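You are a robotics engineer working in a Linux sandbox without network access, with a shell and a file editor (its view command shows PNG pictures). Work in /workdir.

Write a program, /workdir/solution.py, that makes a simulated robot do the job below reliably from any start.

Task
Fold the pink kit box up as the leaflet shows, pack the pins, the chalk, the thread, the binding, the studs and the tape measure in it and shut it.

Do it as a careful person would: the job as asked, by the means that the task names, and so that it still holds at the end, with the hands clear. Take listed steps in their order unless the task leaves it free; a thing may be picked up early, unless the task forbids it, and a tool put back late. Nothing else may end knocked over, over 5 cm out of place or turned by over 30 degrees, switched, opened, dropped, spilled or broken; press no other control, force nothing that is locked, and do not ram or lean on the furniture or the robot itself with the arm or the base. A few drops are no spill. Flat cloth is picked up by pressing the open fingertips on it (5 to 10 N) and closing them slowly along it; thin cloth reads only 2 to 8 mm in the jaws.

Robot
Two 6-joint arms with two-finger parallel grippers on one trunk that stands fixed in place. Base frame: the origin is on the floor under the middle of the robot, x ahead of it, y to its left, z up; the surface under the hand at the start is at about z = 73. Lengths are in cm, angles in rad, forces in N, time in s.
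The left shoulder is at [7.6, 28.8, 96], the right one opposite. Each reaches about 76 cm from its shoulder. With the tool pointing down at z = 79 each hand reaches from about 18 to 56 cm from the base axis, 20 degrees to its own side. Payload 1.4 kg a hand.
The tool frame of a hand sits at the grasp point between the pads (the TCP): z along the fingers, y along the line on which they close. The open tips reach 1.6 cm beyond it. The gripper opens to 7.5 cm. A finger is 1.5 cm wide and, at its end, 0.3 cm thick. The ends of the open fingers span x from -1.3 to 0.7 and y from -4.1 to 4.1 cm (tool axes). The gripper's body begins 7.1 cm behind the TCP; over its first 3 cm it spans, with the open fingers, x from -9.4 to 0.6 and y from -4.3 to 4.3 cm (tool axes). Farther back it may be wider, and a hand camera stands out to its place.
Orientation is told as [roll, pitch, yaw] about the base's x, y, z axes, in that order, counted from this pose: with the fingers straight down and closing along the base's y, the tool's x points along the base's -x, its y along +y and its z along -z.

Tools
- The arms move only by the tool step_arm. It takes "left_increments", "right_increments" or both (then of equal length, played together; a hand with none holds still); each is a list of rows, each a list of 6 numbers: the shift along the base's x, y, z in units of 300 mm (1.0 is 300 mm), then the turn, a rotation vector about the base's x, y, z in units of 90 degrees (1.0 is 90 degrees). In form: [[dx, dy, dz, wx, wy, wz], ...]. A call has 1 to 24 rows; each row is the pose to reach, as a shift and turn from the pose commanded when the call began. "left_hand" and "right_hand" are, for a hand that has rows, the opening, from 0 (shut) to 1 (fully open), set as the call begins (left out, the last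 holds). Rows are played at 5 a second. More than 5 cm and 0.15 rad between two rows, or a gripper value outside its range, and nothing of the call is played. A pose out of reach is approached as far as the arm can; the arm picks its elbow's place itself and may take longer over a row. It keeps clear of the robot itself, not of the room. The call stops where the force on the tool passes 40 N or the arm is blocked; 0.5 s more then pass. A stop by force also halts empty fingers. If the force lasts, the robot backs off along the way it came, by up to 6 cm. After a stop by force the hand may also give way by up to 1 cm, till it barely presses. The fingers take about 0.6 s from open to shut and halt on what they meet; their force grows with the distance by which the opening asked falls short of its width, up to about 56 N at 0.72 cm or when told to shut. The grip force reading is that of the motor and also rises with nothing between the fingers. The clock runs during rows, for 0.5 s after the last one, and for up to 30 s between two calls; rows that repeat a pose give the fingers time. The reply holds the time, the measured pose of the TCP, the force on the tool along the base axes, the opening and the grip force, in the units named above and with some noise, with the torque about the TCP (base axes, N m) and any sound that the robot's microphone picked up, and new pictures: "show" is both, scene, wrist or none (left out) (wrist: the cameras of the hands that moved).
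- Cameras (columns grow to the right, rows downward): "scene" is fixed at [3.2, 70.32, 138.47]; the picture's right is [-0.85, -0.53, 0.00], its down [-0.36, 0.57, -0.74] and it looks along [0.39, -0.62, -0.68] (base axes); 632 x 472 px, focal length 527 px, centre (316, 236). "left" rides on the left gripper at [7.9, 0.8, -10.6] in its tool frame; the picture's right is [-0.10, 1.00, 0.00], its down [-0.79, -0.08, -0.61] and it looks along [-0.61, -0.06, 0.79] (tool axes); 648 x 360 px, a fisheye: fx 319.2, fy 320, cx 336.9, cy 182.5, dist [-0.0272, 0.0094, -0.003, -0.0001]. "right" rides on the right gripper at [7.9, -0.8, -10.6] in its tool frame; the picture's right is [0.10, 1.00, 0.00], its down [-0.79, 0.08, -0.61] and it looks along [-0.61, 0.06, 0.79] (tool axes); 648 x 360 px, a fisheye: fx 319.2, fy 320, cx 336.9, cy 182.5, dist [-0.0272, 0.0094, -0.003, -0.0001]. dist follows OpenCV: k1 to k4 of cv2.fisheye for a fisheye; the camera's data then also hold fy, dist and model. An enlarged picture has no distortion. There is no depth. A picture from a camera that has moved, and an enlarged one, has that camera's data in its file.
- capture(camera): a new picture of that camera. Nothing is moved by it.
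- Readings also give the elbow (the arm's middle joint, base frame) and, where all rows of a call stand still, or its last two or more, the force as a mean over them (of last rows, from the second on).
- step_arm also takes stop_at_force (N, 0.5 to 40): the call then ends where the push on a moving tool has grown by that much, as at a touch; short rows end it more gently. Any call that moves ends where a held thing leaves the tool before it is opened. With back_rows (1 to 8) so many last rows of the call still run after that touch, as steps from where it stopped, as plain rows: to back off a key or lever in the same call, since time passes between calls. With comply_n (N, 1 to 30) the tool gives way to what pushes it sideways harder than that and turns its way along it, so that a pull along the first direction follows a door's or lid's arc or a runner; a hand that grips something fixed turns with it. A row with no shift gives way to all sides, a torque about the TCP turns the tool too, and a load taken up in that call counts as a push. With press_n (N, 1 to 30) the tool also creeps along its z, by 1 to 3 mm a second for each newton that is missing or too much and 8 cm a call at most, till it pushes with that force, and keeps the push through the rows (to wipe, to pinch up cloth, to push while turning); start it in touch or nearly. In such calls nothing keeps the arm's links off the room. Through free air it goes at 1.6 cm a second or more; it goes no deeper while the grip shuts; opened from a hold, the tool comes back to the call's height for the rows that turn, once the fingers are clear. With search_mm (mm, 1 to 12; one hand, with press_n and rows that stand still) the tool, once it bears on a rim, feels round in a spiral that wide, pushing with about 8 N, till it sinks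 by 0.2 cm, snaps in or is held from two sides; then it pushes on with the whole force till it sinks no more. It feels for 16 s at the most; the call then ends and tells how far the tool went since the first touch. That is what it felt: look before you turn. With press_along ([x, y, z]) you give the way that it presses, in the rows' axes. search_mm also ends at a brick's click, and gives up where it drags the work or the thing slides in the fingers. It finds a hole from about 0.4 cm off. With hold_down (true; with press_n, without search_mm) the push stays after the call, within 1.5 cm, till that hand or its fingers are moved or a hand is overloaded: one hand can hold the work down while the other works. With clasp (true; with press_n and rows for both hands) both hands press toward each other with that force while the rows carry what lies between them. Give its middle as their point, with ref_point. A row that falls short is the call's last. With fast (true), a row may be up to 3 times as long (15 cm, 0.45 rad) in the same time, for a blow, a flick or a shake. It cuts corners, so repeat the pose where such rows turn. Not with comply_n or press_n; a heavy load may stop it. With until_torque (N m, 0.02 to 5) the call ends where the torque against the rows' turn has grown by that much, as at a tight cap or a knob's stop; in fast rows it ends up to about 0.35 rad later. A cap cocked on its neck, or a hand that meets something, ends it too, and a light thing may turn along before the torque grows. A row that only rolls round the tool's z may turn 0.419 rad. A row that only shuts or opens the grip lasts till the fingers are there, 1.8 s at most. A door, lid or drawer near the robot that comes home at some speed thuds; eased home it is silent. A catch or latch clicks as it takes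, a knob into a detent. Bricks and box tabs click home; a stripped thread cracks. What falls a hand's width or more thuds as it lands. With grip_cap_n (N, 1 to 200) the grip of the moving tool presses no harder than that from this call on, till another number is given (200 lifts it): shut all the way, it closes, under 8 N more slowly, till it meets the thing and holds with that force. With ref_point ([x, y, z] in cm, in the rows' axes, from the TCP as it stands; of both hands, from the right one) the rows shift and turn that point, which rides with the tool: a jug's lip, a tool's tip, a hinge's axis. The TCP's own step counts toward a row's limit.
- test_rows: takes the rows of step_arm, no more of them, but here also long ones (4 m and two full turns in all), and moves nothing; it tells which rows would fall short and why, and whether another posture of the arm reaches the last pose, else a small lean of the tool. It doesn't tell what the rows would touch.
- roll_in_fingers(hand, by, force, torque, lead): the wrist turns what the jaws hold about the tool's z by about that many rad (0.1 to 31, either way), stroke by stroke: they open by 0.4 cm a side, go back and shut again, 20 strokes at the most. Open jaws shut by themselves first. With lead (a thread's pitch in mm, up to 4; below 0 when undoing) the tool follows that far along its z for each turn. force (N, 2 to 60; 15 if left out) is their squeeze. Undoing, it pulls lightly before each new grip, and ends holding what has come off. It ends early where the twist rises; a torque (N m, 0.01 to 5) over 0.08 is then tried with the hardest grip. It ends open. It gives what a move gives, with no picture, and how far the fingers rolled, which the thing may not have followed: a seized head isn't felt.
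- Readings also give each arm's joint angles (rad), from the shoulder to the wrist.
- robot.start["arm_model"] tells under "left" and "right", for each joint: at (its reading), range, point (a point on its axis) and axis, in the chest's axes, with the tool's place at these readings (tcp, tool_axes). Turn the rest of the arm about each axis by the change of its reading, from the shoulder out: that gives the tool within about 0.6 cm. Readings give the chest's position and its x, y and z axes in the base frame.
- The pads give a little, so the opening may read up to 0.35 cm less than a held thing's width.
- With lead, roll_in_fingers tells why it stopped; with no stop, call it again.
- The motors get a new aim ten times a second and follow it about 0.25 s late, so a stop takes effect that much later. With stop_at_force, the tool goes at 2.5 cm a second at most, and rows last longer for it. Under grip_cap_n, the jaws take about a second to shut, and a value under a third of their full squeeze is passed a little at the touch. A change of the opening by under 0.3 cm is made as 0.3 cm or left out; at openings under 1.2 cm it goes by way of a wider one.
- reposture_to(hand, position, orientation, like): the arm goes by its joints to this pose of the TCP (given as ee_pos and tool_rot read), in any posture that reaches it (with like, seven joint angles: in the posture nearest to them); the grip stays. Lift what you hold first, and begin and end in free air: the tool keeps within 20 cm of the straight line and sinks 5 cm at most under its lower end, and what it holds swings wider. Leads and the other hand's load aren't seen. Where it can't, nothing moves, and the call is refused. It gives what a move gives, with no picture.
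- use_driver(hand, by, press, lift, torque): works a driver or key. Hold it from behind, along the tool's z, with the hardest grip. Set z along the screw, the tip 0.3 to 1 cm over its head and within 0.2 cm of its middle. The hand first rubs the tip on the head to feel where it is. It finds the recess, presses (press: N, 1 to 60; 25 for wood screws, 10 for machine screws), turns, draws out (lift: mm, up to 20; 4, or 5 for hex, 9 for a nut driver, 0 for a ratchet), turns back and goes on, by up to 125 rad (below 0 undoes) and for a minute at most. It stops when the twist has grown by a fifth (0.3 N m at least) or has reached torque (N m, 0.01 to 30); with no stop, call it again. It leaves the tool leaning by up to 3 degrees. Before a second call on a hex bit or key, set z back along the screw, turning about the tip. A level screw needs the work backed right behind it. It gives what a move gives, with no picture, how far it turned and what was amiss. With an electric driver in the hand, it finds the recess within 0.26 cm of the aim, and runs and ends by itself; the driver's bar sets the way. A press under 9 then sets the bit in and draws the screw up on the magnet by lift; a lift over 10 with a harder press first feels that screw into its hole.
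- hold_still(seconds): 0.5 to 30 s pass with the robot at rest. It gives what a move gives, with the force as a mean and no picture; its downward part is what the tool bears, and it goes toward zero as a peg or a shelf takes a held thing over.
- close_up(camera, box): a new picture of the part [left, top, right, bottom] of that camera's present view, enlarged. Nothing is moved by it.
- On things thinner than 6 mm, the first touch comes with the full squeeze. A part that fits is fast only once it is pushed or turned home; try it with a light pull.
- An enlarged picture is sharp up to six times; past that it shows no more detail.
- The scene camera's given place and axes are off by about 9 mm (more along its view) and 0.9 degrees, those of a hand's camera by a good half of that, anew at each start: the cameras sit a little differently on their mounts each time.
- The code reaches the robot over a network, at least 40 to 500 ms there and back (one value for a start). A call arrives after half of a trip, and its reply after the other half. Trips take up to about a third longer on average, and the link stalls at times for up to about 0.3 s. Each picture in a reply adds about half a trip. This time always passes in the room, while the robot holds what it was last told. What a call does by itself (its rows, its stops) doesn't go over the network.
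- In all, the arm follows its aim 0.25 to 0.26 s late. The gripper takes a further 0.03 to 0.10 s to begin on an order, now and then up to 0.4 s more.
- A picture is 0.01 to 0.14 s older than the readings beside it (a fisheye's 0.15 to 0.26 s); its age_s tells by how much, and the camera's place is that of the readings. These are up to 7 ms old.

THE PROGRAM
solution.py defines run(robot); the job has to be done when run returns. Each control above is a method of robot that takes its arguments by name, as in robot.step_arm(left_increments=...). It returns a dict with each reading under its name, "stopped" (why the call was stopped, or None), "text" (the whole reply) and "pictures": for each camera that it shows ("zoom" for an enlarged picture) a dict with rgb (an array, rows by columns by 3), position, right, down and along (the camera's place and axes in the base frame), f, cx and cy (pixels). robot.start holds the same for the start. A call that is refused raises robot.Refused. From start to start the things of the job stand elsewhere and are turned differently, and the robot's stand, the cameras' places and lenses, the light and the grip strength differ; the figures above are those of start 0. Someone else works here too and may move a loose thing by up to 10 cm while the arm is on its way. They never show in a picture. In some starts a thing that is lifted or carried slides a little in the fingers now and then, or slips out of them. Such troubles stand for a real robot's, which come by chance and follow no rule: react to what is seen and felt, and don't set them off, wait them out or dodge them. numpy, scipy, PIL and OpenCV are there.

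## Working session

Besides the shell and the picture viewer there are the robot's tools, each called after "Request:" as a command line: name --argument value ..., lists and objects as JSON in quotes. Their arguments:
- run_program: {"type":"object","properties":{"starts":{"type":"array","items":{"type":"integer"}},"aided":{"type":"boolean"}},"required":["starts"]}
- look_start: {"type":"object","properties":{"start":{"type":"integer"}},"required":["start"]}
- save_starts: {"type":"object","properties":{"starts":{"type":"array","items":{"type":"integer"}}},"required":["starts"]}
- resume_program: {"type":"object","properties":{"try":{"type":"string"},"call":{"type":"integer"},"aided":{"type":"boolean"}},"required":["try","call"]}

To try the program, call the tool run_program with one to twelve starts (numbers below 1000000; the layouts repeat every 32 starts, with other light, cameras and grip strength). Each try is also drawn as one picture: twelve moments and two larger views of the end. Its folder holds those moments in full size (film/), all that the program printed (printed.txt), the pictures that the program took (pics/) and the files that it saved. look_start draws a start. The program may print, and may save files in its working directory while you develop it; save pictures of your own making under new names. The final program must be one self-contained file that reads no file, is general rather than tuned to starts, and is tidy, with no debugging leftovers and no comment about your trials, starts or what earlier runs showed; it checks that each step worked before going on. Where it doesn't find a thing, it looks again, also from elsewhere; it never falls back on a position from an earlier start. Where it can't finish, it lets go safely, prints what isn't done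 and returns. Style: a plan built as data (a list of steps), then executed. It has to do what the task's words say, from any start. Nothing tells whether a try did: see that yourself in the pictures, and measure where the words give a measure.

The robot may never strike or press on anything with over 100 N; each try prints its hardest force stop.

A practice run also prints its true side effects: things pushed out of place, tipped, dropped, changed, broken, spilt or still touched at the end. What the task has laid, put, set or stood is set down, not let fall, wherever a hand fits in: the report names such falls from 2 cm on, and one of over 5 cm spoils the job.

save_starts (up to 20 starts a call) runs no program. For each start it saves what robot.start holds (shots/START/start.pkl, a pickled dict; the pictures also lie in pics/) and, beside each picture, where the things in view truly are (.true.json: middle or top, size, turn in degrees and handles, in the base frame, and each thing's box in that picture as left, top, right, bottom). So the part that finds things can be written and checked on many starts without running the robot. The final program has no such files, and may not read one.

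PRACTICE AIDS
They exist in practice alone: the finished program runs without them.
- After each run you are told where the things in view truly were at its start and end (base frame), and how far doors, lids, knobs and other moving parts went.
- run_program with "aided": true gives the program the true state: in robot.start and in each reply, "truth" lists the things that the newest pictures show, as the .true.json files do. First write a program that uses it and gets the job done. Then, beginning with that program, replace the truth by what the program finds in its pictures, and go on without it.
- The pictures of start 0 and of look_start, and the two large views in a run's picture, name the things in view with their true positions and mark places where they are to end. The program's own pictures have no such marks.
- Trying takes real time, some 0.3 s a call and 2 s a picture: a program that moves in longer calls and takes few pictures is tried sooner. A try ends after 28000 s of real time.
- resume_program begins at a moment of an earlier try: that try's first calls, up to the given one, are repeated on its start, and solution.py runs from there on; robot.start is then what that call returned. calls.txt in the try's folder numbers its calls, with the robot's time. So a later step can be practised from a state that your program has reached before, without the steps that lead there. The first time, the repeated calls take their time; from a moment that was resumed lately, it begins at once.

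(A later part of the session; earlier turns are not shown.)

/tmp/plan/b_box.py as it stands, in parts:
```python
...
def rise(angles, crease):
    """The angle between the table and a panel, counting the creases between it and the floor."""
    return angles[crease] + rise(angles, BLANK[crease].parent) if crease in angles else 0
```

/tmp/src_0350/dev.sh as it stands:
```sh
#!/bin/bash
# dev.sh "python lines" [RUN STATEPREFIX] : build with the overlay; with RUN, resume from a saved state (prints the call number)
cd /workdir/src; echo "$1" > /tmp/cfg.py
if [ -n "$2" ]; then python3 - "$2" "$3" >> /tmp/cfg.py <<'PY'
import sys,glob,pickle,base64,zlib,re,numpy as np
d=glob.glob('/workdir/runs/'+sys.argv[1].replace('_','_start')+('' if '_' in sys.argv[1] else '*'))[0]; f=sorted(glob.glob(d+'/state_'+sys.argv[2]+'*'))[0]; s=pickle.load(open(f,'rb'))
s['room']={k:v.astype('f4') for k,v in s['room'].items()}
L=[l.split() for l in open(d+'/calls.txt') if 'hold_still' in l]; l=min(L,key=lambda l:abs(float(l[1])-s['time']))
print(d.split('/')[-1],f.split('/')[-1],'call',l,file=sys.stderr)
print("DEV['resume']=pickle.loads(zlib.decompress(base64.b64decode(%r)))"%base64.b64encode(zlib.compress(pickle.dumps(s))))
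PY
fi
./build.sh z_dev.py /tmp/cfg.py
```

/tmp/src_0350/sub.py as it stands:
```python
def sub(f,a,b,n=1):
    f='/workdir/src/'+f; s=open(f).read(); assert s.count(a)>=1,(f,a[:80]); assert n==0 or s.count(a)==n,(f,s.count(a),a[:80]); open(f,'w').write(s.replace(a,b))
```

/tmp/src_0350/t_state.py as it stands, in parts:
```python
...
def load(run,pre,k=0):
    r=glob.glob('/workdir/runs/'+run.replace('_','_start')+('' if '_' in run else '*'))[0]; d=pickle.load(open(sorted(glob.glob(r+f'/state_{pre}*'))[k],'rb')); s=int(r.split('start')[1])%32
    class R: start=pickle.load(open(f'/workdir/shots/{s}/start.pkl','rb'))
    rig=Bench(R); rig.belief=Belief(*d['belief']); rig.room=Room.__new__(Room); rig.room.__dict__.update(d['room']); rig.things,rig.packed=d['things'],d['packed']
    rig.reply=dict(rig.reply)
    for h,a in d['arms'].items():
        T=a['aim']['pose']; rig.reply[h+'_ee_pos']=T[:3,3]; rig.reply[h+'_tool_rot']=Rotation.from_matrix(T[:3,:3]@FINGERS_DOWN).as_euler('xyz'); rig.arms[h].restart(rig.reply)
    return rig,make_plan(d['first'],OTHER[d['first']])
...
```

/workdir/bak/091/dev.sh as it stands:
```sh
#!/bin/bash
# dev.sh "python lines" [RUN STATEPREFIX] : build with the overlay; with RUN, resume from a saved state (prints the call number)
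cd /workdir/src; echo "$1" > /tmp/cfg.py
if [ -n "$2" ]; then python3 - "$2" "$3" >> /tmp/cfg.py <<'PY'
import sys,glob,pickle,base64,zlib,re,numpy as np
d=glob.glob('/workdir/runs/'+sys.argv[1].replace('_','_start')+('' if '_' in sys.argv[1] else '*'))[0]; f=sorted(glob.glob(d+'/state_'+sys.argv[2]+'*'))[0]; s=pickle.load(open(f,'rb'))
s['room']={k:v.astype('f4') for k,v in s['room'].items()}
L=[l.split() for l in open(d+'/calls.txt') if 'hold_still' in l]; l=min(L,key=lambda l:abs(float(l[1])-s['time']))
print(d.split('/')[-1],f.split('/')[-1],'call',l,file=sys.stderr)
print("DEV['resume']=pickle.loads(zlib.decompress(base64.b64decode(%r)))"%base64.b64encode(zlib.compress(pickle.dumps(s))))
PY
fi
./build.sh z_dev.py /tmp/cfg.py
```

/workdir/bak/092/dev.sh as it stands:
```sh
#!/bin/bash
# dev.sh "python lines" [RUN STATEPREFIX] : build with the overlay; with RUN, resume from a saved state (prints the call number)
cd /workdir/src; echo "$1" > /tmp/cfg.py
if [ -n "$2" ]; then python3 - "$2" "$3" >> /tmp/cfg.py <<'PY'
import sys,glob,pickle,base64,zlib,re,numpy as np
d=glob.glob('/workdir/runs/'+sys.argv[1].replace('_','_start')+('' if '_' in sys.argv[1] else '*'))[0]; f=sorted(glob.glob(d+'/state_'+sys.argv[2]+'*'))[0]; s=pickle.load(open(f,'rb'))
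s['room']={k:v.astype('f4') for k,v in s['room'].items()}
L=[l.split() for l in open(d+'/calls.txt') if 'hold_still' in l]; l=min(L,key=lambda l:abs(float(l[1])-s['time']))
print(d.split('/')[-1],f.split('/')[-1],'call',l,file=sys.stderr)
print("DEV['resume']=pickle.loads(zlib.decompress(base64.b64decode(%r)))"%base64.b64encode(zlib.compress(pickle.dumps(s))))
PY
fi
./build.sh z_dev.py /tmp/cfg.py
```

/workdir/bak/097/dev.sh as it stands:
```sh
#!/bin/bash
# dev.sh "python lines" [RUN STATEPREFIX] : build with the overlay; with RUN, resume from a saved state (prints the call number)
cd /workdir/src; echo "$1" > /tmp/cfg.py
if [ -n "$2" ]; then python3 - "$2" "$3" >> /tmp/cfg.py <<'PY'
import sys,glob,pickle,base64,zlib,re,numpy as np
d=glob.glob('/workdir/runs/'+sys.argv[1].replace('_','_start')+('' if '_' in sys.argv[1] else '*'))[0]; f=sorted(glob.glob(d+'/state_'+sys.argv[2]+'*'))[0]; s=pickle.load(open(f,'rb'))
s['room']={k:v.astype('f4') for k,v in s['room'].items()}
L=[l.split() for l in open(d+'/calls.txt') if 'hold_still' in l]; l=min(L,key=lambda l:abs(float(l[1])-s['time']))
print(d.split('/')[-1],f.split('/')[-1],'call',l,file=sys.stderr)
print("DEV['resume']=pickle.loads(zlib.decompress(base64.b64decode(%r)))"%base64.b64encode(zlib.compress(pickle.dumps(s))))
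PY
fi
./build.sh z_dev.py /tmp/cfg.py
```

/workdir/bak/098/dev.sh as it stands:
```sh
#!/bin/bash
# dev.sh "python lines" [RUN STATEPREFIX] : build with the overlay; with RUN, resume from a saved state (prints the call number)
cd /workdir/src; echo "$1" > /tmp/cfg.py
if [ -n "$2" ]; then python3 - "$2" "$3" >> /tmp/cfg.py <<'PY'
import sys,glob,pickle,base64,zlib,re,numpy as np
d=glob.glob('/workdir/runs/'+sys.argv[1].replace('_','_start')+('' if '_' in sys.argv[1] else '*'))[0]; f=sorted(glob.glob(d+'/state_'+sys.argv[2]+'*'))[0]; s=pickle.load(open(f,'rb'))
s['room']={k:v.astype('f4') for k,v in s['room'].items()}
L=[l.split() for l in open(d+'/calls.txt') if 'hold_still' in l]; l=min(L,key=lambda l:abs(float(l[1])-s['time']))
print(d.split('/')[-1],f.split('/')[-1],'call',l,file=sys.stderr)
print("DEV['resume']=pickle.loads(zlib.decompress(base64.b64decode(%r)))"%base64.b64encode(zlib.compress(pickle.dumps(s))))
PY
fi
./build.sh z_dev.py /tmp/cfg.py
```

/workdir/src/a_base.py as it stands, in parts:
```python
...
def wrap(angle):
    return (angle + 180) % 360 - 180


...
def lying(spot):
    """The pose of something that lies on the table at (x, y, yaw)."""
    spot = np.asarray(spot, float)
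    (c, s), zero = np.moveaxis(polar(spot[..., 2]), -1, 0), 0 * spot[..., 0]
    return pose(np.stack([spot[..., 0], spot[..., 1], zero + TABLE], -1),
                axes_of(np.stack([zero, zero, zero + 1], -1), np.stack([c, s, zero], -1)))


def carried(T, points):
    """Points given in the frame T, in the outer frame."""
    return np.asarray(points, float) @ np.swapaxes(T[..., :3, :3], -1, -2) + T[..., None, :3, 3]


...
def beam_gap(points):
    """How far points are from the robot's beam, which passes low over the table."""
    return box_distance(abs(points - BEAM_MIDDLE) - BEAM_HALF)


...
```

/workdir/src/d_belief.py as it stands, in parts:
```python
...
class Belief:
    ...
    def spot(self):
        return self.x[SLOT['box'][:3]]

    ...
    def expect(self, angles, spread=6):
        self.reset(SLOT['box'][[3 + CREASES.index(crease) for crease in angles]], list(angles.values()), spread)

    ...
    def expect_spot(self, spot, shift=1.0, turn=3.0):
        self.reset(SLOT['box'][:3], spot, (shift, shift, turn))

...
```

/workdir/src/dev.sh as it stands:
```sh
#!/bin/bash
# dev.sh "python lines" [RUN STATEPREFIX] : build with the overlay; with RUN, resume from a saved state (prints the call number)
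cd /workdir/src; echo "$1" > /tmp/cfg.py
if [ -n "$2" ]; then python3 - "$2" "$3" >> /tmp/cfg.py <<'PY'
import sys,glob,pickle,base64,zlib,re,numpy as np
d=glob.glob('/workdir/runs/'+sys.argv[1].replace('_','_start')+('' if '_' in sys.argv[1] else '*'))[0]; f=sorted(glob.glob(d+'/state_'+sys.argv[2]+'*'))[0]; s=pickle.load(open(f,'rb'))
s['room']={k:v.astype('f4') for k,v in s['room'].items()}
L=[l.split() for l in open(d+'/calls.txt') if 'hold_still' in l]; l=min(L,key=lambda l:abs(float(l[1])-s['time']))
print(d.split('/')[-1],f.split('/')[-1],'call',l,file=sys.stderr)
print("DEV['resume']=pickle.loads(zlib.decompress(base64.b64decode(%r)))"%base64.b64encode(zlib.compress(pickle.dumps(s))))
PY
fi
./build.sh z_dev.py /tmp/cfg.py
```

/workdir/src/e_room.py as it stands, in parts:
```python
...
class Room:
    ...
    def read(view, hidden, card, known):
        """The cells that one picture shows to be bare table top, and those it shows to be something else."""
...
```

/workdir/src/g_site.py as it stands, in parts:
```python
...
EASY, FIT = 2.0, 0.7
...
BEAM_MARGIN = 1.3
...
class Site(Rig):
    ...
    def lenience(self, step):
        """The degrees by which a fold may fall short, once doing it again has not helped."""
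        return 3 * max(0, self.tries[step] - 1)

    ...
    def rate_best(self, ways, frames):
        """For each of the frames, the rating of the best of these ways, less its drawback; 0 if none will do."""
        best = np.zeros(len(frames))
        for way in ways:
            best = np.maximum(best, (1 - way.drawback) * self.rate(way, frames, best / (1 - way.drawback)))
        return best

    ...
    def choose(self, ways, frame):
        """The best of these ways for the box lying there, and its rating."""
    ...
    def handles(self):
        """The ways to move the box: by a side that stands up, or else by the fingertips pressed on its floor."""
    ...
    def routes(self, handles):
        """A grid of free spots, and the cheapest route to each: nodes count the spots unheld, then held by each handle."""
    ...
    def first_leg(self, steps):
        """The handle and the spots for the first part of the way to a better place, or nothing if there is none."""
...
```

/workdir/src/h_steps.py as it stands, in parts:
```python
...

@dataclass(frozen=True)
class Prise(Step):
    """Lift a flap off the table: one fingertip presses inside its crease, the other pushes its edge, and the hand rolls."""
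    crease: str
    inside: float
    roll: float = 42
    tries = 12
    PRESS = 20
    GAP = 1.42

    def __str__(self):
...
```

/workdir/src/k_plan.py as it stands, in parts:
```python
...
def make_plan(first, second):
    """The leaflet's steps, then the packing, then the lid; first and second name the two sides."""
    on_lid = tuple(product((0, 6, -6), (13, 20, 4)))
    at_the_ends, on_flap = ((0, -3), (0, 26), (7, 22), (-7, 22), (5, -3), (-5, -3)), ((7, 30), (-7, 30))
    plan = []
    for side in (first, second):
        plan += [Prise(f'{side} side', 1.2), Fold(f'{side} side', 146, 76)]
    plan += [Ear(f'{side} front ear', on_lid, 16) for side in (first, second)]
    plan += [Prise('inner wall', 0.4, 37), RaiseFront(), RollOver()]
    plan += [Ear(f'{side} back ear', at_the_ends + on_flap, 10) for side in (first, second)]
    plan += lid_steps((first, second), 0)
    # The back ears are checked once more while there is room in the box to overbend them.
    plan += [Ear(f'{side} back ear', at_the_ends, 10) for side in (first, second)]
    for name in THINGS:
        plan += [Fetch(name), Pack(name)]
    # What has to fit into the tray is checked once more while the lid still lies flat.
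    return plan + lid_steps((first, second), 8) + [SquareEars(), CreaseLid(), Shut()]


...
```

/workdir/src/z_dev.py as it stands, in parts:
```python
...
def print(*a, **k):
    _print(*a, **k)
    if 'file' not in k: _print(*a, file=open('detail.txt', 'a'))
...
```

```bash
cd /workdir/src && cat > /tmp/st3.py <<'E'
exec(open('/workdir/src/t_state.py').read())
from multiprocessing import Pool
def one(a):
    run,i,m=a
    global BEAM_MARGIN; BEAM_MARGIN=m
    rig,plan=load(run,f'{i:02d}',0); out=f'{run} m{m} step {i} at {rig.belief.spot.round(0)}'; t=time.process_time()
    for _ in range(5):
        r,w=rig.choose(plan[i].ways(rig,rig.belief.angles),rig.frame)
        if r>=FIT: break
        try: leg=rig.first_leg(plan[i:])
        except Trouble as e: out+=f' {e}'; break
        if not leg: break
        out+=f' -> {leg[1][-1].round(0)}'; rig.belief.expect_spot(leg[1][-1])
    w=plan[i].ways(rig,rig.belief.angles)[0]; g=beam_gap(carried(rig.frame,w.swept))
    return out+f' r{r:.1f} gap {g.min():.1f} at {w.swept[g.argmin()][:2].round(0)} cpu{time.process_time()-t:.0f}'
with Pool(4) as p:
    for o in p.imap(one,[(r,38,m) for r in '122_228 121_196 121_194 122_164 122_163 122_179 121_165 122_176'.split() for m in (-99,1.3)]): print(o)
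E
python3 /tmp/st3.py
cat > /tmp/st4.py <<'E'
exec(open('/workdir/src/t_state.py').read())
rig,plan=load('127_196','07',0); print(rig.belief.angles)
spots,cost,came=rig.routes(rig.handles()); ok=np.isfinite(cost); S=spots[ok]; c=cost[ok]; F=lying(S)
ways=plan[7].ways(rig,rig.belief.angles); r=rig.rate_best(ways,F); print(len(S),(r>0).sum())
idx=np.flatnonzero(r>0.3); np.random.seed(0); 
for k in sorted(np.random.permutation(idx)[:250],key=lambda k:wrap(S[k,2])):
    q=rig.choose(ways,F[k])[0]
    if q>0: print(S[k,:2].round(0),wrap(S[k,2]).round(),c[k].round(),r[k].round(1),round(q,1))
print(np.histogram(wrap(S[idx,2]),np.arange(-180,181,20))[0]); print(np.histogram(wrap(S[:,2]),np.arange(-180,181,20))[0])
E
python3 /tmp/st4.py
```

```text
122_228 m-99 step 38 at [28. 20.  5.] r0.8 gap 0.4 at [-10.  24.] cpu0
122_228 m1.3 step 38 at [28. 20.  5.] -> [32. 16.  5.] r1.4 gap 4.3 at [-10.  30.] cpu4
121_196 m-99 step 38 at [27. 19.  7.] -> [31. 17.  7.] r1.4 gap 2.2 at [-10.  24.] cpu3
121_196 m1.3 step 38 at [27. 19.  7.] -> [29. 15.  1.] r1.3 gap 2.6 at [-10.  24.] cpu3
121_194 m-99 step 38 at [31.  8. 44.] -> [33. 16.  8.] r2.0 gap 3.7 at [-10.  30.] cpu4
121_194 m1.3 step 38 at [31.  8. 44.] -> [33. 16.  8.] r2.0 gap 3.7 at [-10.  30.] cpu3
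122_164 m-99 step 38 at [ 30.  18. -28.] -> [32. 18.  8.] r1.4 gap 2.8 at [-10.  24.] cpu4
122_164 m1.3 step 38 at [ 30.  18. -28.] -> [32. 18.  8.] r1.4 gap 2.8 at [-10.  24.] cpu3
122_163 m-99 step 38 at [33. 16. -3.] -> [31. 16.  3.] r1.4 gap 3.6 at [-10.  24.] cpu5
122_163 m1.3 step 38 at [33. 16. -3.] -> [31. 16.  3.] r1.4 gap 3.6 at [-10.  24.] cpu5
122_179 m-99 step 38 at [32. 13.  6.] r1.4 gap 3.7 at [-10.  30.] cpu0
122_179 m1.3 step 38 at [32. 13.  6.] r1.4 gap 3.7 at [-10.  30.] cpu0
121_165 m-99 step 38 at [  36.    4. -351.] -> [  32.   14. -357.] r2.0 gap 4.2 at [-10.  30.] cpu7
121_165 m1.3 step 38 at [  36.    4. -351.] -> [  32.   14. -357.] r2.0 gap 4.2 at [-10.  30.] cpu7
122_176 m-99 step 38 at [  38.    2. -353.] -> [  34.   16. -353.] r2.0 gap 4.6 at [-10.  30.] cpu6
122_176 m1.3 step 38 at [  38.    2. -353.] -> [  34.   16. -353.] r2.0 gap 4.6 at [-10.  30.] cpu5
{'front wall': np.float64(-0.26851718487380627), 'wall top': np.float64(-0.35495304040852005), 'inner wall': np.float64(19.416909629636745), 'back wall': np.float64(-1.032274314088606), 'lid': np.float64(1.471896925473946), 'lid flap': np.float64(-0.3241184362095887), 'left side': np.float64(86.71525996519763), 'left front ear': np.float64(85.64452836440447), 'left back ear': np.float64(-9.814659616492547), 'left wing': np.float64(0.44852051897905276), 'right side': np.float64(86.4173978123889), 'right front ear': np.float64(89.47154938089169), 'right back ear': np.float64(-7.0301874867108864), 'right wing': np.float64(-0.47185363989987256)}
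2533 38
[0 0 0 0 0 0 0 0 1 8 4 0 0 0 0 0 0 0]
[ 86  99 163 105 102 100  80  32  48  86 144 315 352 341 228 108  67  77]
```

```bash
cd /workdir/src && python3 - <<'E'
from sub import sub
sub('h_steps.py','''@dataclass(frozen=True)
class RaiseFront(Step):''','''@dataclass(frozen=True)
class Steepen(Fold):
    """Bend the inner wall further if the front wall could not be raised by it: a steeper flap can be taken at more places."""

    def done(self, rig):
        return not rig.tries[RaiseFront()] or rise(rig.belief.angles, self.crease) >= self.enough - rig.lenience(self)


@dataclass(frozen=True)
class RaiseFront(Step):''')
sub('k_plan.py',"Prise('inner wall', 0.4, 37), RaiseFront()","Prise('inner wall', 0.4, 37), Steepen('inner wall', 85, 38), RaiseFront()")
E
cat > /tmp/st2.py <<'E'
exec(open('/workdir/src/t_state.py').read())
from multiprocessing import Pool
def one(run):
    rig,plan=load(run,'07',0); out=f'{run} at {rig.belief.spot.round(0)}'; t=time.process_time()
    for i in (7,8,9):
        out+=f' | {i}:'
        for _ in range(5):
            r,w=rig.choose(plan[i].ways(rig,rig.belief.angles),rig.frame)
            if r>=FIT: break
            try: leg=rig.first_leg(plan[i:])
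            except Trouble as e: out+=f' {e}'; break
            if not leg: break
            out+=f' -> {leg[1][-1].round(0)}'; rig.belief.expect_spot(leg[1][-1])
        out+=f' r{r:.1f}'; rig.belief.expect(plan[i].outcome)
    return out+f' cpu{time.process_time()-t:.0f}'
with Pool(4) as p:
    for o in p.imap(one,'127_292 127_324 127_356 127_388 127_420 127_196 122_164 121_196 121_164 122_228 122_172 121_167'.split()): print(o)
E
time python3 /tmp/st2.py
```

```text
127_292 at [ 33.  29. 369.] | 7: -> [ 29.  29. 387.] r0.7 | 8: -> [ 33.  23. 405.] r0.6 | 9: -> [ 33.  23. 429.] -> [ 35.  19. 399.] -> [ 33.  23. 429.] -> [ 35.  19. 399.] -> [ 33.  23. 429.] r0.6 cpu52
127_324 at [ 33.  29. 368.] | 7: -> [ 29.  29. 386.] r0.7 | 8: -> [ 35.  27. 404.] r0.7 | 9: -> [ 35.  33. 446.] r0.8 cpu15
127_356 at [ 32.  31. 373.] | 7: r1.9 | 8: -> [ 34.  23. 403.] r0.7 | 9: -> [ 34.  33. 451.] r0.8 cpu16
127_388 at [32. 30. 13.] | 7: -> [30. 30. 13.] r0.9 | 8: -> [30. 22. 49.] r0.7 | 9: -> [36. 24. 49.] r0.7 cpu17
127_420 at [ 34.  29. 365.] | 7: -> [ 30.  31. 377.] r0.8 | 8: -> [ 36.  27. 395.] -> [ 30.  33. 467.] r0.7 | 9: -> [ 34.  33. 449.] r0.8 cpu35
127_196 at [ 35.  25. 365.] | 7: -> [ 29.  29. 389.] r0.7 | 8: -> [ 35.  27. 395.] r0.4 | 9: -> [ 37.  31. 431.] r0.5 cpu26
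122_164 at [32. 31. 18.] | 7: r1.7 | 8: -> [34. 27. 36.] r0.5 | 9: -> [32. 27. 66.] -> [ 32.  31. 102.] r0.8 cpu27
121_196 at [ 32.  30. 375.] | 7: -> [ 28.  28. 387.] r0.7 | 8: -> [ 28.  42. 489.] -> [ 30.  34. 531.] r0.9 | 9: r0.8 cpu18
121_164 at [33. 30. 14.] | 7: r1.2 | 8: -> [33. 24. 44.] -> [35. 28. 44.] r0.6 | 9: -> [35. 26. 68.] r0.8 cpu26
122_228 at [ 34.  37. 195.] | 7: r1.8 | 8: -> [ 34.  33. 159.] r0.7 | 9: -> [36. 25. 69.] r0.8 cpu14
122_172 at [ 38.  27. 174.] | 7: r1.8 | 8: r1.9 | 9: r1.1 cpu1
121_167 at [  45.   21. -162.] | 7: -> [ 41.  17. -48.] r1.1 | 8: -> [  41.   19. -144.] r1.9 | 9: r1.5 cpu8
real	2m12.842s
user	4m14.016s
sys	0m0.941s
```

```bash
cd /workdir; src/dev.sh "DEV.update(stop=10)
_run2=run
def run(robot):
    c=[t for t in robot.start['truth'] if t['name']=='pink kit box'][0]['centre']
    if norm(np.array(c[:2])-(30,17.3))>0.3: Steepen.done=lambda self,rig: rise(rig.belief.angles,self.crease)>=self.enough-rig.lenience(self)
    _run2(robot)
_grip=Rig.grip
def dev_grip(self,hand,width,cap=None,rest=2):
    if (width,cap,rest)==(0,None,5): note(self,'lag',(np.linalg.inv(self.frame)[:3,:3]@(self.arms['left'].aim.pose-read_pose(self.reply,'left'))[:3,3]).round(1))
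    _grip(self,hand,width,cap,rest)
Rig.grip=dev_grip"
```

```text
2851 ../solution.py
```

Request:
run_program --starts '[292,196,324,356,420,452,484,516,290,212,213]' --aided true

```text
start 292: the program ran to its end; ended at 1000 s after 416 calls; force stops 0; side effects: none; picture: runs/129_start292/film.png
truly, at the start (base frame, cm): pink kit box middle [30.0, 17.3, 73.1], turned -55.0 degrees; pins middle [43.3, -11.4, 74.8], turned 114.0 degrees; pink kit box inside top [30.1, 17.4, 73.3], turned -55.0 degrees; chalk middle [48.6, 0.7, 74.7], turned 104.0 degrees; thread middle [60.3, -5.3, 74.8], turned 118.0 degrees; binding middle [57.0, 3.8, 74.8], turned 107.0 degrees; studs middle [40.1, -2.3, 74.8], turned 110.0 degrees; tape measure middle [51.7, -8.1, 74.8], turned 110.0 degrees; pink kit box back wall middle [38.7, 23.3, 73.1], turned to -0.0 degrees (shut 90.0, open 0.0); pink kit box right side middle [37.4, 6.5, 73.1], turned to 0.0 degrees (shut 90.0, open 0.0); pink kit box right back ear middle [46.0, 12.5, 73.1], turned to 0.0 degrees (shut 90.0, open 0.0); pink kit box front wall middle [21.2, 11.3, 73.1], turned to -0.0 degrees (shut 90.0, open 0.0); pink kit box right front ear middle [28.5, 0.4, 73.1], turned to -0.0 degrees (shut 90.0, open 0.0); pink kit box lid middle [47.0, 29.0, 73.1], turned to 0.0 degrees (shut 90.0, open 0.0); pink kit box wall top middle [19.0, 9.7, 73.1], turned to -0.0 degrees (shut 90.0, open 0.0); pink kit box left side middle [22.6, 28.1, 73.1], turned to 0.0 degrees (shut 90.0, open 0.0)
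truly, at the end (base frame, cm): pink kit box middle [28.0, 35.4, 73.1], turned 180.0 degrees; pins middle [43.3, -11.4, 74.8], turned 114.0 degrees; pink kit box inside top [28.0, 35.2, 73.3], turned 180.0 degrees; chalk middle [48.6, 0.7, 74.7], turned 104.0 degrees; thread middle [60.3, -5.3, 74.8], turned 118.0 degrees; binding middle [57.0, 3.8, 74.8], turned 107.0 degrees; studs middle [40.1, -2.3, 74.8], turned 110.0 degrees; tape measure middle [51.7, -8.1, 74.8], turned 110.0 degrees; pink kit box back wall middle [28.0, 24.8, 73.2], turned to 0.0 degrees (shut 90.0, open 0.0); pink kit box wall top middle [28.0, 43.2, 78.0], turned to 83.7 degrees (shut 90.0, open 0.0); pink kit box right back ear middle [17.0, 24.9, 75.5], turned to -5.8 degrees (shut 90.0, open 0.0); pink kit box right side middle [17.3, 35.4, 75.6], turned to 88.9 degrees (shut 90.0, open 0.0); pink kit box right front ear middle [20.2, 43.2, 75.6], turned to 89.6 degrees (shut 90.0, open 0.0); pink kit box inner wall middle [28.0, 42.8, 75.7], turned to 95.4 degrees (shut 90.0, open 0.0); pink kit box front wall middle [28.0, 43.6, 75.6], turned to 89.4 degrees (shut 90.0, open 0.0); pink kit box left side middle [38.7, 35.4, 75.6], turned to 89.0 degrees (shut 90.0, open 0.0)
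truly, parts that move: pink kit box back wall turns from 90 (shut) to 0 (open) degrees: -0 at the start, -1.2 to 0.5 on the way, 0 at the end; pink kit box right side turns from 90 (shut) to 0 (open) degrees: 0 at the start, 0 to 143.5 on the way, 88.9 at the end; pink kit box right back ear turns from 90 (shut) to 0 (open) degrees: 0 at the start, -17.2 to 0.2 on the way, -5.8 at the end; pink kit box front wall turns from 90 (shut) to 0 (open) degrees: -0 at the start, -0.2 to 90.6 on the way, 89.4 at the end; pink kit box right front ear turns from 90 (shut) to 0 (open) degrees: -0 at the start, -16.8 to 154.4 on the way, 89.6 at the end; pink kit box lid turns from 90 (shut) to 0 (open) degrees: 0 at the start, -0.2 to 1.1 on the way, -0.1 at the end; pink kit box wall top turns from 90 (shut) to 0 (open) degrees: -0 at the start, -0.6 to 83.7 on the way, 83.7 at the end; pink kit box left side turns from 90 (shut) to 0 (open) degrees: 0 at the start, 0 to 145.7 on the way, 89 at the end
stopped
cpu 126

start 196: the program ran to its end; ended at 1229 s after 485 calls; force stops 0; side effects: none; picture: runs/129_start196/film.png
truly, at the start (base frame, cm): pink kit box middle [30.0, 17.3, 73.1], turned -55.0 degrees; pins middle [43.3, -11.4, 74.8], turned 114.0 degrees; pink kit box inside top [30.1, 17.4, 73.3], turned -55.0 degrees; chalk middle [48.6, 0.7, 74.7], turned 104.0 degrees; thread middle [60.3, -5.3, 74.8], turned 118.0 degrees; binding middle [57.0, 3.8, 74.8], turned 107.0 degrees; studs middle [40.1, -2.3, 74.8], turned 110.0 degrees; tape measure middle [51.7, -8.1, 74.8], turned 110.0 degrees; pink kit box back wall middle [38.7, 23.3, 73.1], turned to -0.0 degrees (shut 90.0, open 0.0); pink kit box right back ear middle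 [46.0, 12.5, 73.1], turned to 0.0 degrees (shut 90.0, open 0.0); pink kit box lid middle [47.0, 29.0, 73.1], turned to 0.0 degrees (shut 90.0, open 0.0); pink kit box right side middle [37.4, 6.5, 73.1], turned to 0.0 degrees (shut 90.0, open 0.0); pink kit box left back ear middle [31.2, 34.0, 73.1], turned to 0.0 degrees (shut 90.0, open 0.0); pink kit box right lid wing middle [54.0, 19.2, 73.1], turned to 0.0 degrees (shut 90.0, open 0.0); pink kit box left side middle [22.6, 28.1, 73.1], turned to 0.0 degrees (shut 90.0, open 0.0); pink kit box right front ear middle [28.5, 0.4, 73.1], turned to -0.0 degrees (shut 90.0, open 0.0)
truly, at the end (base frame, cm): pink kit box middle [28.8, 33.5, 73.1], turned 169.0 degrees; pins middle [43.3, -11.4, 74.8], turned 114.0 degrees; pink kit box inside top [28.8, 33.3, 73.3], turned 169.0 degrees; chalk middle [48.6, 0.7, 74.7], turned 104.0 degrees; thread middle [60.3, -5.3, 74.8], turned 118.0 degrees; binding middle [57.0, 3.8, 74.8], turned 107.0 degrees; studs middle [40.1, -2.3, 74.8], turned 110.0 degrees; tape measure middle [51.7, -8.1, 74.8], turned 110.0 degrees; pink kit box back wall middle [26.8, 23.1, 73.2], turned to 0.0 degrees (shut 90.0, open 0.0); pink kit box wall top middle [30.3, 41.2, 78.0], turned to 81.9 degrees (shut 90.0, open 0.0); pink kit box right side middle [18.3, 35.5, 75.6], turned to 88.8 degrees (shut 90.0, open 0.0); pink kit box right back ear middle [16.0, 25.2, 75.5], turned to -7.2 degrees (shut 90.0, open 0.0); pink kit box right front ear middle [22.6, 42.6, 75.6], turned to 89.6 degrees (shut 90.0, open 0.0); pink kit box inner wall middle [30.2, 40.8, 75.7], turned to 97.2 degrees (shut 90.0, open 0.0); pink kit box front wall middle [30.3, 41.5, 75.6], turned to 89.5 degrees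 (shut 90.0, open 0.0); pink kit box left front ear middle [37.9, 39.7, 75.6], turned to 89.6 degrees (shut 90.0, open 0.0)
truly, parts that move: pink kit box back wall turns from 90 (shut) to 0 (open) degrees: -0 at the start, -2.6 to 0.7 on the way, 0 at the end; pink kit box right back ear turns from 90 (shut) to 0 (open) degrees: 0 at the start, -18.7 to 0.2 on the way, -7.2 at the end; pink kit box lid turns from 90 (shut) to 0 (open) degrees: 0 at the start, -0.2 to 2 on the way, -0.1 at the end; pink kit box right side turns from 90 (shut) to 0 (open) degrees: 0 at the start, 0 to 144.1 on the way, 88.8 at the end; pink kit box left back ear turns from 90 (shut) to 0 (open) degrees: 0 at the start, -19.9 to 0.1 on the way, -8.1 at the end; pink kit box right lid wing turns from 90 (shut) to 0 (open) degrees: 0 at the start, 0 to 0.1 on the way, 0.1 at the end; pink kit box left side turns from 90 (shut) to 0 (open) degrees: 0 at the start, 0 to 144.6 on the way, 88.8 at the end; pink kit box right front ear turns from 90 (shut) to 0 (open) degrees: -0 at the start, -18.4 to 154.4 on the way, 89.6 at the end
While folding the right side: there is no place at which it can be done
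While raising the front wall: there is no place at which it can be done
stopped
cpu 128

start 324: the program ran to its end; ended at 694 s after 276 calls; force stops 0; side effects: none; picture: runs/129_start324/film.png
truly, at the start (base frame, cm): pink kit box middle [30.0, 17.3, 73.1], turned -55.0 degrees; pins middle [43.3, -11.4, 74.8], turned 114.0 degrees; pink kit box inside top [30.1, 17.4, 73.3], turned -55.0 degrees; chalk middle [48.6, 0.7, 74.7], turned 104.0 degrees; thread middle [60.3, -5.3, 74.8], turned 118.0 degrees; binding middle [57.0, 3.8, 74.8], turned 107.0 degrees; studs middle [40.1, -2.3, 74.8], turned 110.0 degrees; tape measure middle [51.7, -8.1, 74.8], turned 110.0 degrees; pink kit box back wall middle [38.7, 23.3, 73.1], turned to -0.0 degrees (shut 90.0, open 0.0); pink kit box left side middle [22.6, 28.1, 73.1], turned to 0.0 degrees (shut 90.0, open 0.0); pink kit box left back ear middle [31.2, 34.0, 73.1], turned to 0.0 degrees (shut 90.0, open 0.0); pink kit box right side middle [37.4, 6.5, 73.1], turned to 0.0 degrees (shut 90.0, open 0.0); pink kit box front wall middle [21.2, 11.3, 73.1], turned to -0.0 degrees (shut 90.0, open 0.0); pink kit box right back ear middle [46.0, 12.5, 73.1], turned to 0.0 degrees (shut 90.0, open 0.0); pink kit box lid middle [47.0, 29.0, 73.1], turned to 0.0 degrees (shut 90.0, open 0.0); pink kit box wall top middle [19.0, 9.7, 73.1], turned to -0.0 degrees (shut 90.0, open 0.0)
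truly, at the end (base frame, cm): pink kit box middle [32.1, 30.1, 73.1], turned 97.0 degrees; pins middle [43.3, -11.4, 74.8], turned 114.0 degrees; pink kit box inside top [32.0, 30.1, 73.3], turned 97.0 degrees; chalk middle [48.6, 0.7, 74.7], turned 104.0 degrees; thread middle [60.3, -5.3, 74.8], turned 118.0 degrees; binding middle [57.0, 3.8, 74.8], turned 107.0 degrees; studs middle [40.1, -2.3, 74.8], turned 110.0 degrees; tape measure middle [51.7, -8.1, 74.8], turned 110.0 degrees; pink kit box front wall middle [42.6, 31.4, 73.2], turned to 0.2 degrees (shut 90.0, open 0.0); pink kit box right front ear middle [41.4, 42.6, 75.5], turned to -7.2 degrees (shut 90.0, open 0.0); pink kit box wall top middle [45.3, 31.8, 73.2], turned to -0.0 degrees (shut 90.0, open 0.0); pink kit box right side middle [30.8, 40.9, 75.6], turned to 85.3 degrees (shut 90.0, open 0.0); pink kit box inner wall middle [48.0, 32.1, 73.2], turned to -0.0 degrees (shut 90.0, open 0.0); pink kit box left front ear middle [44.4, 18.5, 73.4], turned to 0.2 degrees (shut 90.0, open 0.0); pink kit box left side middle [33.8, 17.1, 73.4], turned to 6.6 degrees (shut 90.0, open 0.0); pink kit box back wall middle [21.6, 28.8, 73.2], turned to 0.1 degrees (shut 90.0, open 0.0)
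truly, parts that move: pink kit box back wall turns from 90 (shut) to 0 (open) degrees: -0 at the start, -0.3 to 0.1 on the way, 0.1 at the end; pink kit box left side turns from 90 (shut) to 0 (open) degrees: 0 at the start, 0 to 6.6 on the way, 6.6 at the end; pink kit box left back ear turns from 90 (shut) to 0 (open) degrees: 0 at the start, 0 to 0.3 on the way, 0.2 at the end; pink kit box right side turns from 90 (shut) to 0 (open) degrees: 0 at the start, 0 to 144.1 on the way, 85.3 at the end; pink kit box front wall turns from 90 (shut) to 0 (open) degrees: -0 at the start, -0 to 0.3 on the way, 0.2 at the end; pink kit box right back ear turns from 90 (shut) to 0 (open) degrees: 0 at the start, -18.7 to 0.2 on the way, -7.6 at the end; pink kit box lid turns from 90 (shut) to 0 (open) degrees: 0 at the start, -0.1 to 0 on the way, -0.1 at the end; pink kit box wall top turns from 90 (shut) to 0 (open) degrees: -0 at the start, -0 to -0 on the way, -0 at the end
Not done: lifting the left side, folding the left side, turning in the right front ear, turning in the left front ear, lifting the inner wall, raising the front wall, locking the inner wall, turning in the right back ear, turning in the left back ear, lifting the right wing, folding the right wing, lifting the left wing, folding the left wing, lifting the lid flap, folding the lid flap, packing the pins, packing the chalk, fetching the thread, packing the thread, packing the binding, packing the studs, packing the tape measure, squaring the back ears, raising the back wall, shutting the lid
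cpu 76

start 356: the program ran to its end; ended at 1282 s after 513 calls; force stops 0; side effects: none; picture: runs/129_start356/film.png
truly, at the start (base frame, cm): pink kit box middle [30.0, 17.3, 73.1], turned -55.0 degrees; pins middle [43.3, -11.4, 74.8], turned 114.0 degrees; pink kit box inside top [30.1, 17.4, 73.3], turned -55.0 degrees; chalk middle [48.6, 0.7, 74.7], turned 104.0 degrees; thread middle [60.3, -5.3, 74.8], turned 118.0 degrees; binding middle [57.0, 3.8, 74.8], turned 107.0 degrees; studs middle [40.1, -2.3, 74.8], turned 110.0 degrees; tape measure middle [51.7, -8.1, 74.8], turned 110.0 degrees; pink kit box front wall middle [21.2, 11.3, 73.1], turned to -0.0 degrees (shut 90.0, open 0.0); pink kit box right side middle [37.4, 6.5, 73.1], turned to 0.0 degrees (shut 90.0, open 0.0); pink kit box wall top middle [19.0, 9.7, 73.1], turned to -0.0 degrees (shut 90.0, open 0.0); pink kit box right front ear middle [28.5, 0.4, 73.1], turned to -0.0 degrees (shut 90.0, open 0.0); pink kit box back wall middle [38.7, 23.3, 73.1], turned to -0.0 degrees (shut 90.0, open 0.0); pink kit box inner wall middle [16.8, 8.2, 73.1], turned to -0.0 degrees (shut 90.0, open 0.0); pink kit box right back ear middle [46.0, 12.5, 73.1], turned to 0.0 degrees (shut 90.0, open 0.0); pink kit box left side middle [22.6, 28.1, 73.1], turned to 0.0 degrees (shut 90.0, open 0.0)
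truly, at the end (base frame, cm): pink kit box middle [34.0, 30.5, 73.1], turned 82.0 degrees; pins middle [43.3, -11.4, 74.8], turned 114.0 degrees; pink kit box inside top [33.9, 30.5, 73.3], turned 82.0 degrees; chalk middle [48.6, 0.7, 74.7], turned 104.0 degrees; thread middle [60.3, -5.3, 74.8], turned 118.0 degrees; binding middle [57.0, 3.8, 74.8], turned 107.0 degrees; studs middle [40.1, -2.3, 74.8], turned 110.0 degrees; tape measure middle [51.7, -8.1, 74.8], turned 110.0 degrees; pink kit box wall top middle [41.8, 29.4, 78.0], turned to 85.8 degrees (shut 90.0, open 0.0); pink kit box left side middle [32.6, 19.9, 75.6], turned to 89.1 degrees (shut 90.0, open 0.0); pink kit box left back ear middle [22.1, 20.9, 75.5], turned to -8.9 degrees (shut 90.0, open 0.0); pink kit box back wall middle [23.6, 31.9, 73.1], turned to 0.0 degrees (shut 90.0, open 0.0); pink kit box inner wall middle [41.4, 29.5, 75.6], turned to 93.3 degrees (shut 90.0, open 0.0); pink kit box front wall middle [42.1, 29.4, 75.6], turned to 89.4 degrees (shut 90.0, open 0.0); pink kit box right side middle [35.5, 41.1, 75.6], turned to 89.1 degrees (shut 90.0, open 0.0); pink kit box left front ear middle [40.8, 21.7, 75.6], turned to 89.6 degrees (shut 90.0, open 0.0)
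truly, parts that move: pink kit box front wall turns from 90 (shut) to 0 (open) degrees: -0 at the start, -0.2 to 90.6 on the way, 89.4 at the end; pink kit box right side turns from 90 (shut) to 0 (open) degrees: 0 at the start, 0 to 144 on the way, 89.1 at the end; pink kit box wall top turns from 90 (shut) to 0 (open) degrees: -0 at the start, -0.3 to 87.2 on the way, 85.8 at the end; pink kit box right front ear turns from 90 (shut) to 0 (open) degrees: -0 at the start, -18.2 to 154.9 on the way, 89.6 at the end; pink kit box back wall turns from 90 (shut) to 0 (open) degrees: -0 at the start, -2 to 0.3 on the way, 0 at the end; pink kit box inner wall turns from 90 (shut) to 0 (open) degrees: -0 at the start, -0.1 to 130.8 on the way, 93.3 at the end; pink kit box right back ear turns from 90 (shut) to 0 (open) degrees: 0 at the start, -18.5 to 0.3 on the way, -7.1 at the end; pink kit box left side turns from 90 (shut) to 0 (open) degrees: 0 at the start, 0 to 145.2 on the way, 89.1 at the end
While locking the inner wall: the arm fell short
stopped
cpu 165

start 420: the program ran to its end; ended at 1076 s after 435 calls; force stops 0; side effects: none; picture: runs/129_start420/film.png
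truly, at the start (base frame, cm): pink kit box middle [30.0, 17.3, 73.1], turned -55.0 degrees; pins middle [43.3, -11.4, 74.8], turned 114.0 degrees; pink kit box inside top [30.1, 17.4, 73.3], turned -55.0 degrees; chalk middle [48.6, 0.7, 74.7], turned 104.0 degrees; thread middle [60.3, -5.3, 74.8], turned 118.0 degrees; binding middle [57.0, 3.8, 74.8], turned 107.0 degrees; studs middle [40.1, -2.3, 74.8], turned 110.0 degrees; tape measure middle [51.7, -8.1, 74.8], turned 110.0 degrees; pink kit box back wall middle [38.7, 23.3, 73.1], turned to -0.0 degrees (shut 90.0, open 0.0); pink kit box right side middle [37.4, 6.5, 73.1], turned to 0.0 degrees (shut 90.0, open 0.0); pink kit box right back ear middle [46.0, 12.5, 73.1], turned to 0.0 degrees (shut 90.0, open 0.0); pink kit box left side middle [22.6, 28.1, 73.1], turned to 0.0 degrees (shut 90.0, open 0.0); pink kit box left back ear middle [31.2, 34.0, 73.1], turned to 0.0 degrees (shut 90.0, open 0.0); pink kit box front wall middle [21.2, 11.3, 73.1], turned to -0.0 degrees (shut 90.0, open 0.0); pink kit box lid middle [47.0, 29.0, 73.1], turned to 0.0 degrees (shut 90.0, open 0.0); pink kit box wall top middle [19.0, 9.7, 73.1], turned to -0.0 degrees (shut 90.0, open 0.0)
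truly, at the end (base frame, cm): pink kit box middle [28.4, 33.2, 73.1], turned 173.0 degrees; pins middle [43.3, -11.4, 74.8], turned 114.0 degrees; pink kit box inside top [28.4, 33.1, 73.3], turned 173.0 degrees; chalk middle [48.6, 0.7, 74.7], turned 104.0 degrees; thread middle [60.3, -5.3, 74.8], turned 118.0 degrees; binding middle [57.0, 3.8, 74.8], turned 107.0 degrees; studs middle [40.1, -2.3, 74.8], turned 110.0 degrees; tape measure middle [51.7, -8.1, 74.8], turned 110.0 degrees; pink kit box wall top middle [29.4, 41.0, 78.0], turned to 84.4 degrees (shut 90.0, open 0.0); pink kit box back wall middle [27.1, 22.8, 73.2], turned to 0.0 degrees (shut 90.0, open 0.0); pink kit box right front ear middle [21.7, 42.0, 75.6], turned to 89.6 degrees (shut 90.0, open 0.0); pink kit box inner wall middle [29.4, 40.7, 75.7], turned to 94.7 degrees (shut 90.0, open 0.0); pink kit box front wall middle [29.5, 41.4, 75.6], turned to 89.4 degrees (shut 90.0, open 0.0); pink kit box left side middle [39.0, 31.9, 75.6], turned to 89.0 degrees (shut 90.0, open 0.0); pink kit box right side middle [17.8, 34.6, 75.6], turned to 89.0 degrees (shut 90.0, open 0.0); pink kit box left back ear middle [38.2, 21.4, 75.5], turned to -10.5 degrees (shut 90.0, open 0.0)
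truly, parts that move: pink kit box back wall turns from 90 (shut) to 0 (open) degrees: -0 at the start, -1.1 to 0.4 on the way, 0 at the end; pink kit box right side turns from 90 (shut) to 0 (open) degrees: 0 at the start, 0 to 144.2 on the way, 89 at the end; pink kit box right back ear turns from 90 (shut) to 0 (open) degrees: 0 at the start, -18.9 to 0.2 on the way, -7.4 at the end; pink kit box left side turns from 90 (shut) to 0 (open) degrees: 0 at the start, 0 to 146 on the way, 89 at the end; pink kit box left back ear turns from 90 (shut) to 0 (open) degrees: 0 at the start, -23.8 to 0.3 on the way, -10.5 at the end; pink kit box front wall turns from 90 (shut) to 0 (open) degrees: -0 at the start, -0.3 to 90.6 on the way, 89.4 at the end; pink kit box lid turns from 90 (shut) to 0 (open) degrees: 0 at the start, -0.2 to 1.1 on the way, -0 at the end; pink kit box wall top turns from 90 (shut) to 0 (open) degrees: -0 at the start, -0.4 to 84.4 on the way, 84.4 at the end
While lifting the inner wall: the arm fell short
While lifting the inner wall: the arm fell short
stopped
cpu 123

start 452: the program ran to its end; ended at 1882 s after 661 calls; force stops 1, the hardest at 40 N; side effects: none; picture: runs/129_start452/film.png
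truly, at the start (base frame, cm): pink kit box middle [30.0, 17.3, 73.1], turned -55.0 degrees; pins middle [43.3, -11.4, 74.8], turned 114.0 degrees; pink kit box inside top [30.1, 17.4, 73.3], turned -55.0 degrees; chalk middle [48.6, 0.7, 74.7], turned 104.0 degrees; thread middle [60.3, -5.3, 74.8], turned 118.0 degrees; binding middle [57.0, 3.8, 74.8], turned 107.0 degrees; studs middle [40.1, -2.3, 74.8], turned 110.0 degrees; tape measure middle [51.7, -8.1, 74.8], turned 110.0 degrees; pink kit box back wall middle [38.7, 23.3, 73.1], turned to -0.0 degrees (shut 90.0, open 0.0); pink kit box left side middle [22.6, 28.1, 73.1], turned to 0.0 degrees (shut 90.0, open 0.0); pink kit box left back ear middle [31.2, 34.0, 73.1], turned to 0.0 degrees (shut 90.0, open 0.0); pink kit box right side middle [37.4, 6.5, 73.1], turned to 0.0 degrees (shut 90.0, open 0.0); pink kit box right back ear middle [46.0, 12.5, 73.1], turned to 0.0 degrees (shut 90.0, open 0.0); pink kit box front wall middle [21.2, 11.3, 73.1], turned to -0.0 degrees (shut 90.0, open 0.0); pink kit box lid middle [47.0, 29.0, 73.1], turned to 0.0 degrees (shut 90.0, open 0.0); pink kit box wall top middle [19.0, 9.7, 73.1], turned to -0.0 degrees (shut 90.0, open 0.0)
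truly, at the end (base frame, cm): pink kit box middle [32.5, 26.5, 73.1], turned 57.0 degrees; pins middle [43.3, -11.4, 74.8], turned 114.0 degrees; pink kit box inside top [32.4, 26.6, 73.3], turned 57.0 degrees; chalk middle [48.6, 0.7, 74.7], turned 104.0 degrees; thread middle [60.3, -5.3, 74.8], turned 118.0 degrees; binding middle [57.0, 3.8, 74.8], turned 107.0 degrees; studs middle [40.1, -2.3, 74.8], turned 110.0 degrees; tape measure middle [51.7, -8.1, 74.8], turned 110.0 degrees; pink kit box back wall middle [23.7, 32.3, 73.2], turned to 0.1 degrees (shut 90.0, open 0.0); pink kit box wall top middle [39.1, 22.2, 78.0], turned to 85.5 degrees (shut 90.0, open 0.0); pink kit box right front ear middle [43.4, 28.8, 75.6], turned to 89.6 degrees (shut 90.0, open 0.0); pink kit box inner wall middle [38.8, 22.5, 75.6], turned to 93.6 degrees (shut 90.0, open 0.0); pink kit box front wall middle [39.4, 22.1, 75.6], turned to 89.4 degrees (shut 90.0, open 0.0); pink kit box left side middle [26.7, 17.6, 75.6], turned to 89.1 degrees (shut 90.0, open 0.0); pink kit box left back ear middle [17.7, 23.0, 75.5], turned to -8.1 degrees (shut 90.0, open 0.0); pink kit box right side middle [38.4, 35.5, 75.6], turned to 89.1 degrees (shut 90.0, open 0.0)
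truly, parts that move: pink kit box back wall turns from 90 (shut) to 0 (open) degrees: -0 at the start, -1.6 to 0.2 on the way, 0.1 at the end; pink kit box left side turns from 90 (shut) to 0 (open) degrees: 0 at the start, 0 to 144.6 on the way, 89.1 at the end; pink kit box left back ear turns from 90 (shut) to 0 (open) degrees: 0 at the start, -20 to 0.2 on the way, -8.1 at the end; pink kit box right side turns from 90 (shut) to 0 (open) degrees: 0 at the start, 0 to 144.1 on the way, 89.1 at the end; pink kit box right back ear turns from 90 (shut) to 0 (open) degrees: 0 at the start, -18.6 to 0.2 on the way, -7.1 at the end; pink kit box front wall turns from 90 (shut) to 0 (open) degrees: -0 at the start, -0.2 to 90.6 on the way, 89.4 at the end; pink kit box lid turns from 90 (shut) to 0 (open) degrees: 0 at the start, -0.1 to 2 on the way, -0 at the end; pink kit box wall top turns from 90 (shut) to 0 (open) degrees: -0 at the start, -2.8 to 86.8 on the way, 85.5 at the end
While lifting the right side: stopped in row 9 (left hand): the force on the tool passed its limit at 40 N (the readings are from after the stop); the commanded pose is now the measured one
While raising the front wall: there is no place at which it can be done
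While locking the inner wall: the arm fell short
While locking the inner wall: the arm fell short
While locking the inner wall: the arm fell short
stopped
cpu 222

start 484: the program ran to its end; ended at 1186 s after 494 calls; force stops 0; side effects: none; picture: runs/129_start484/film.png
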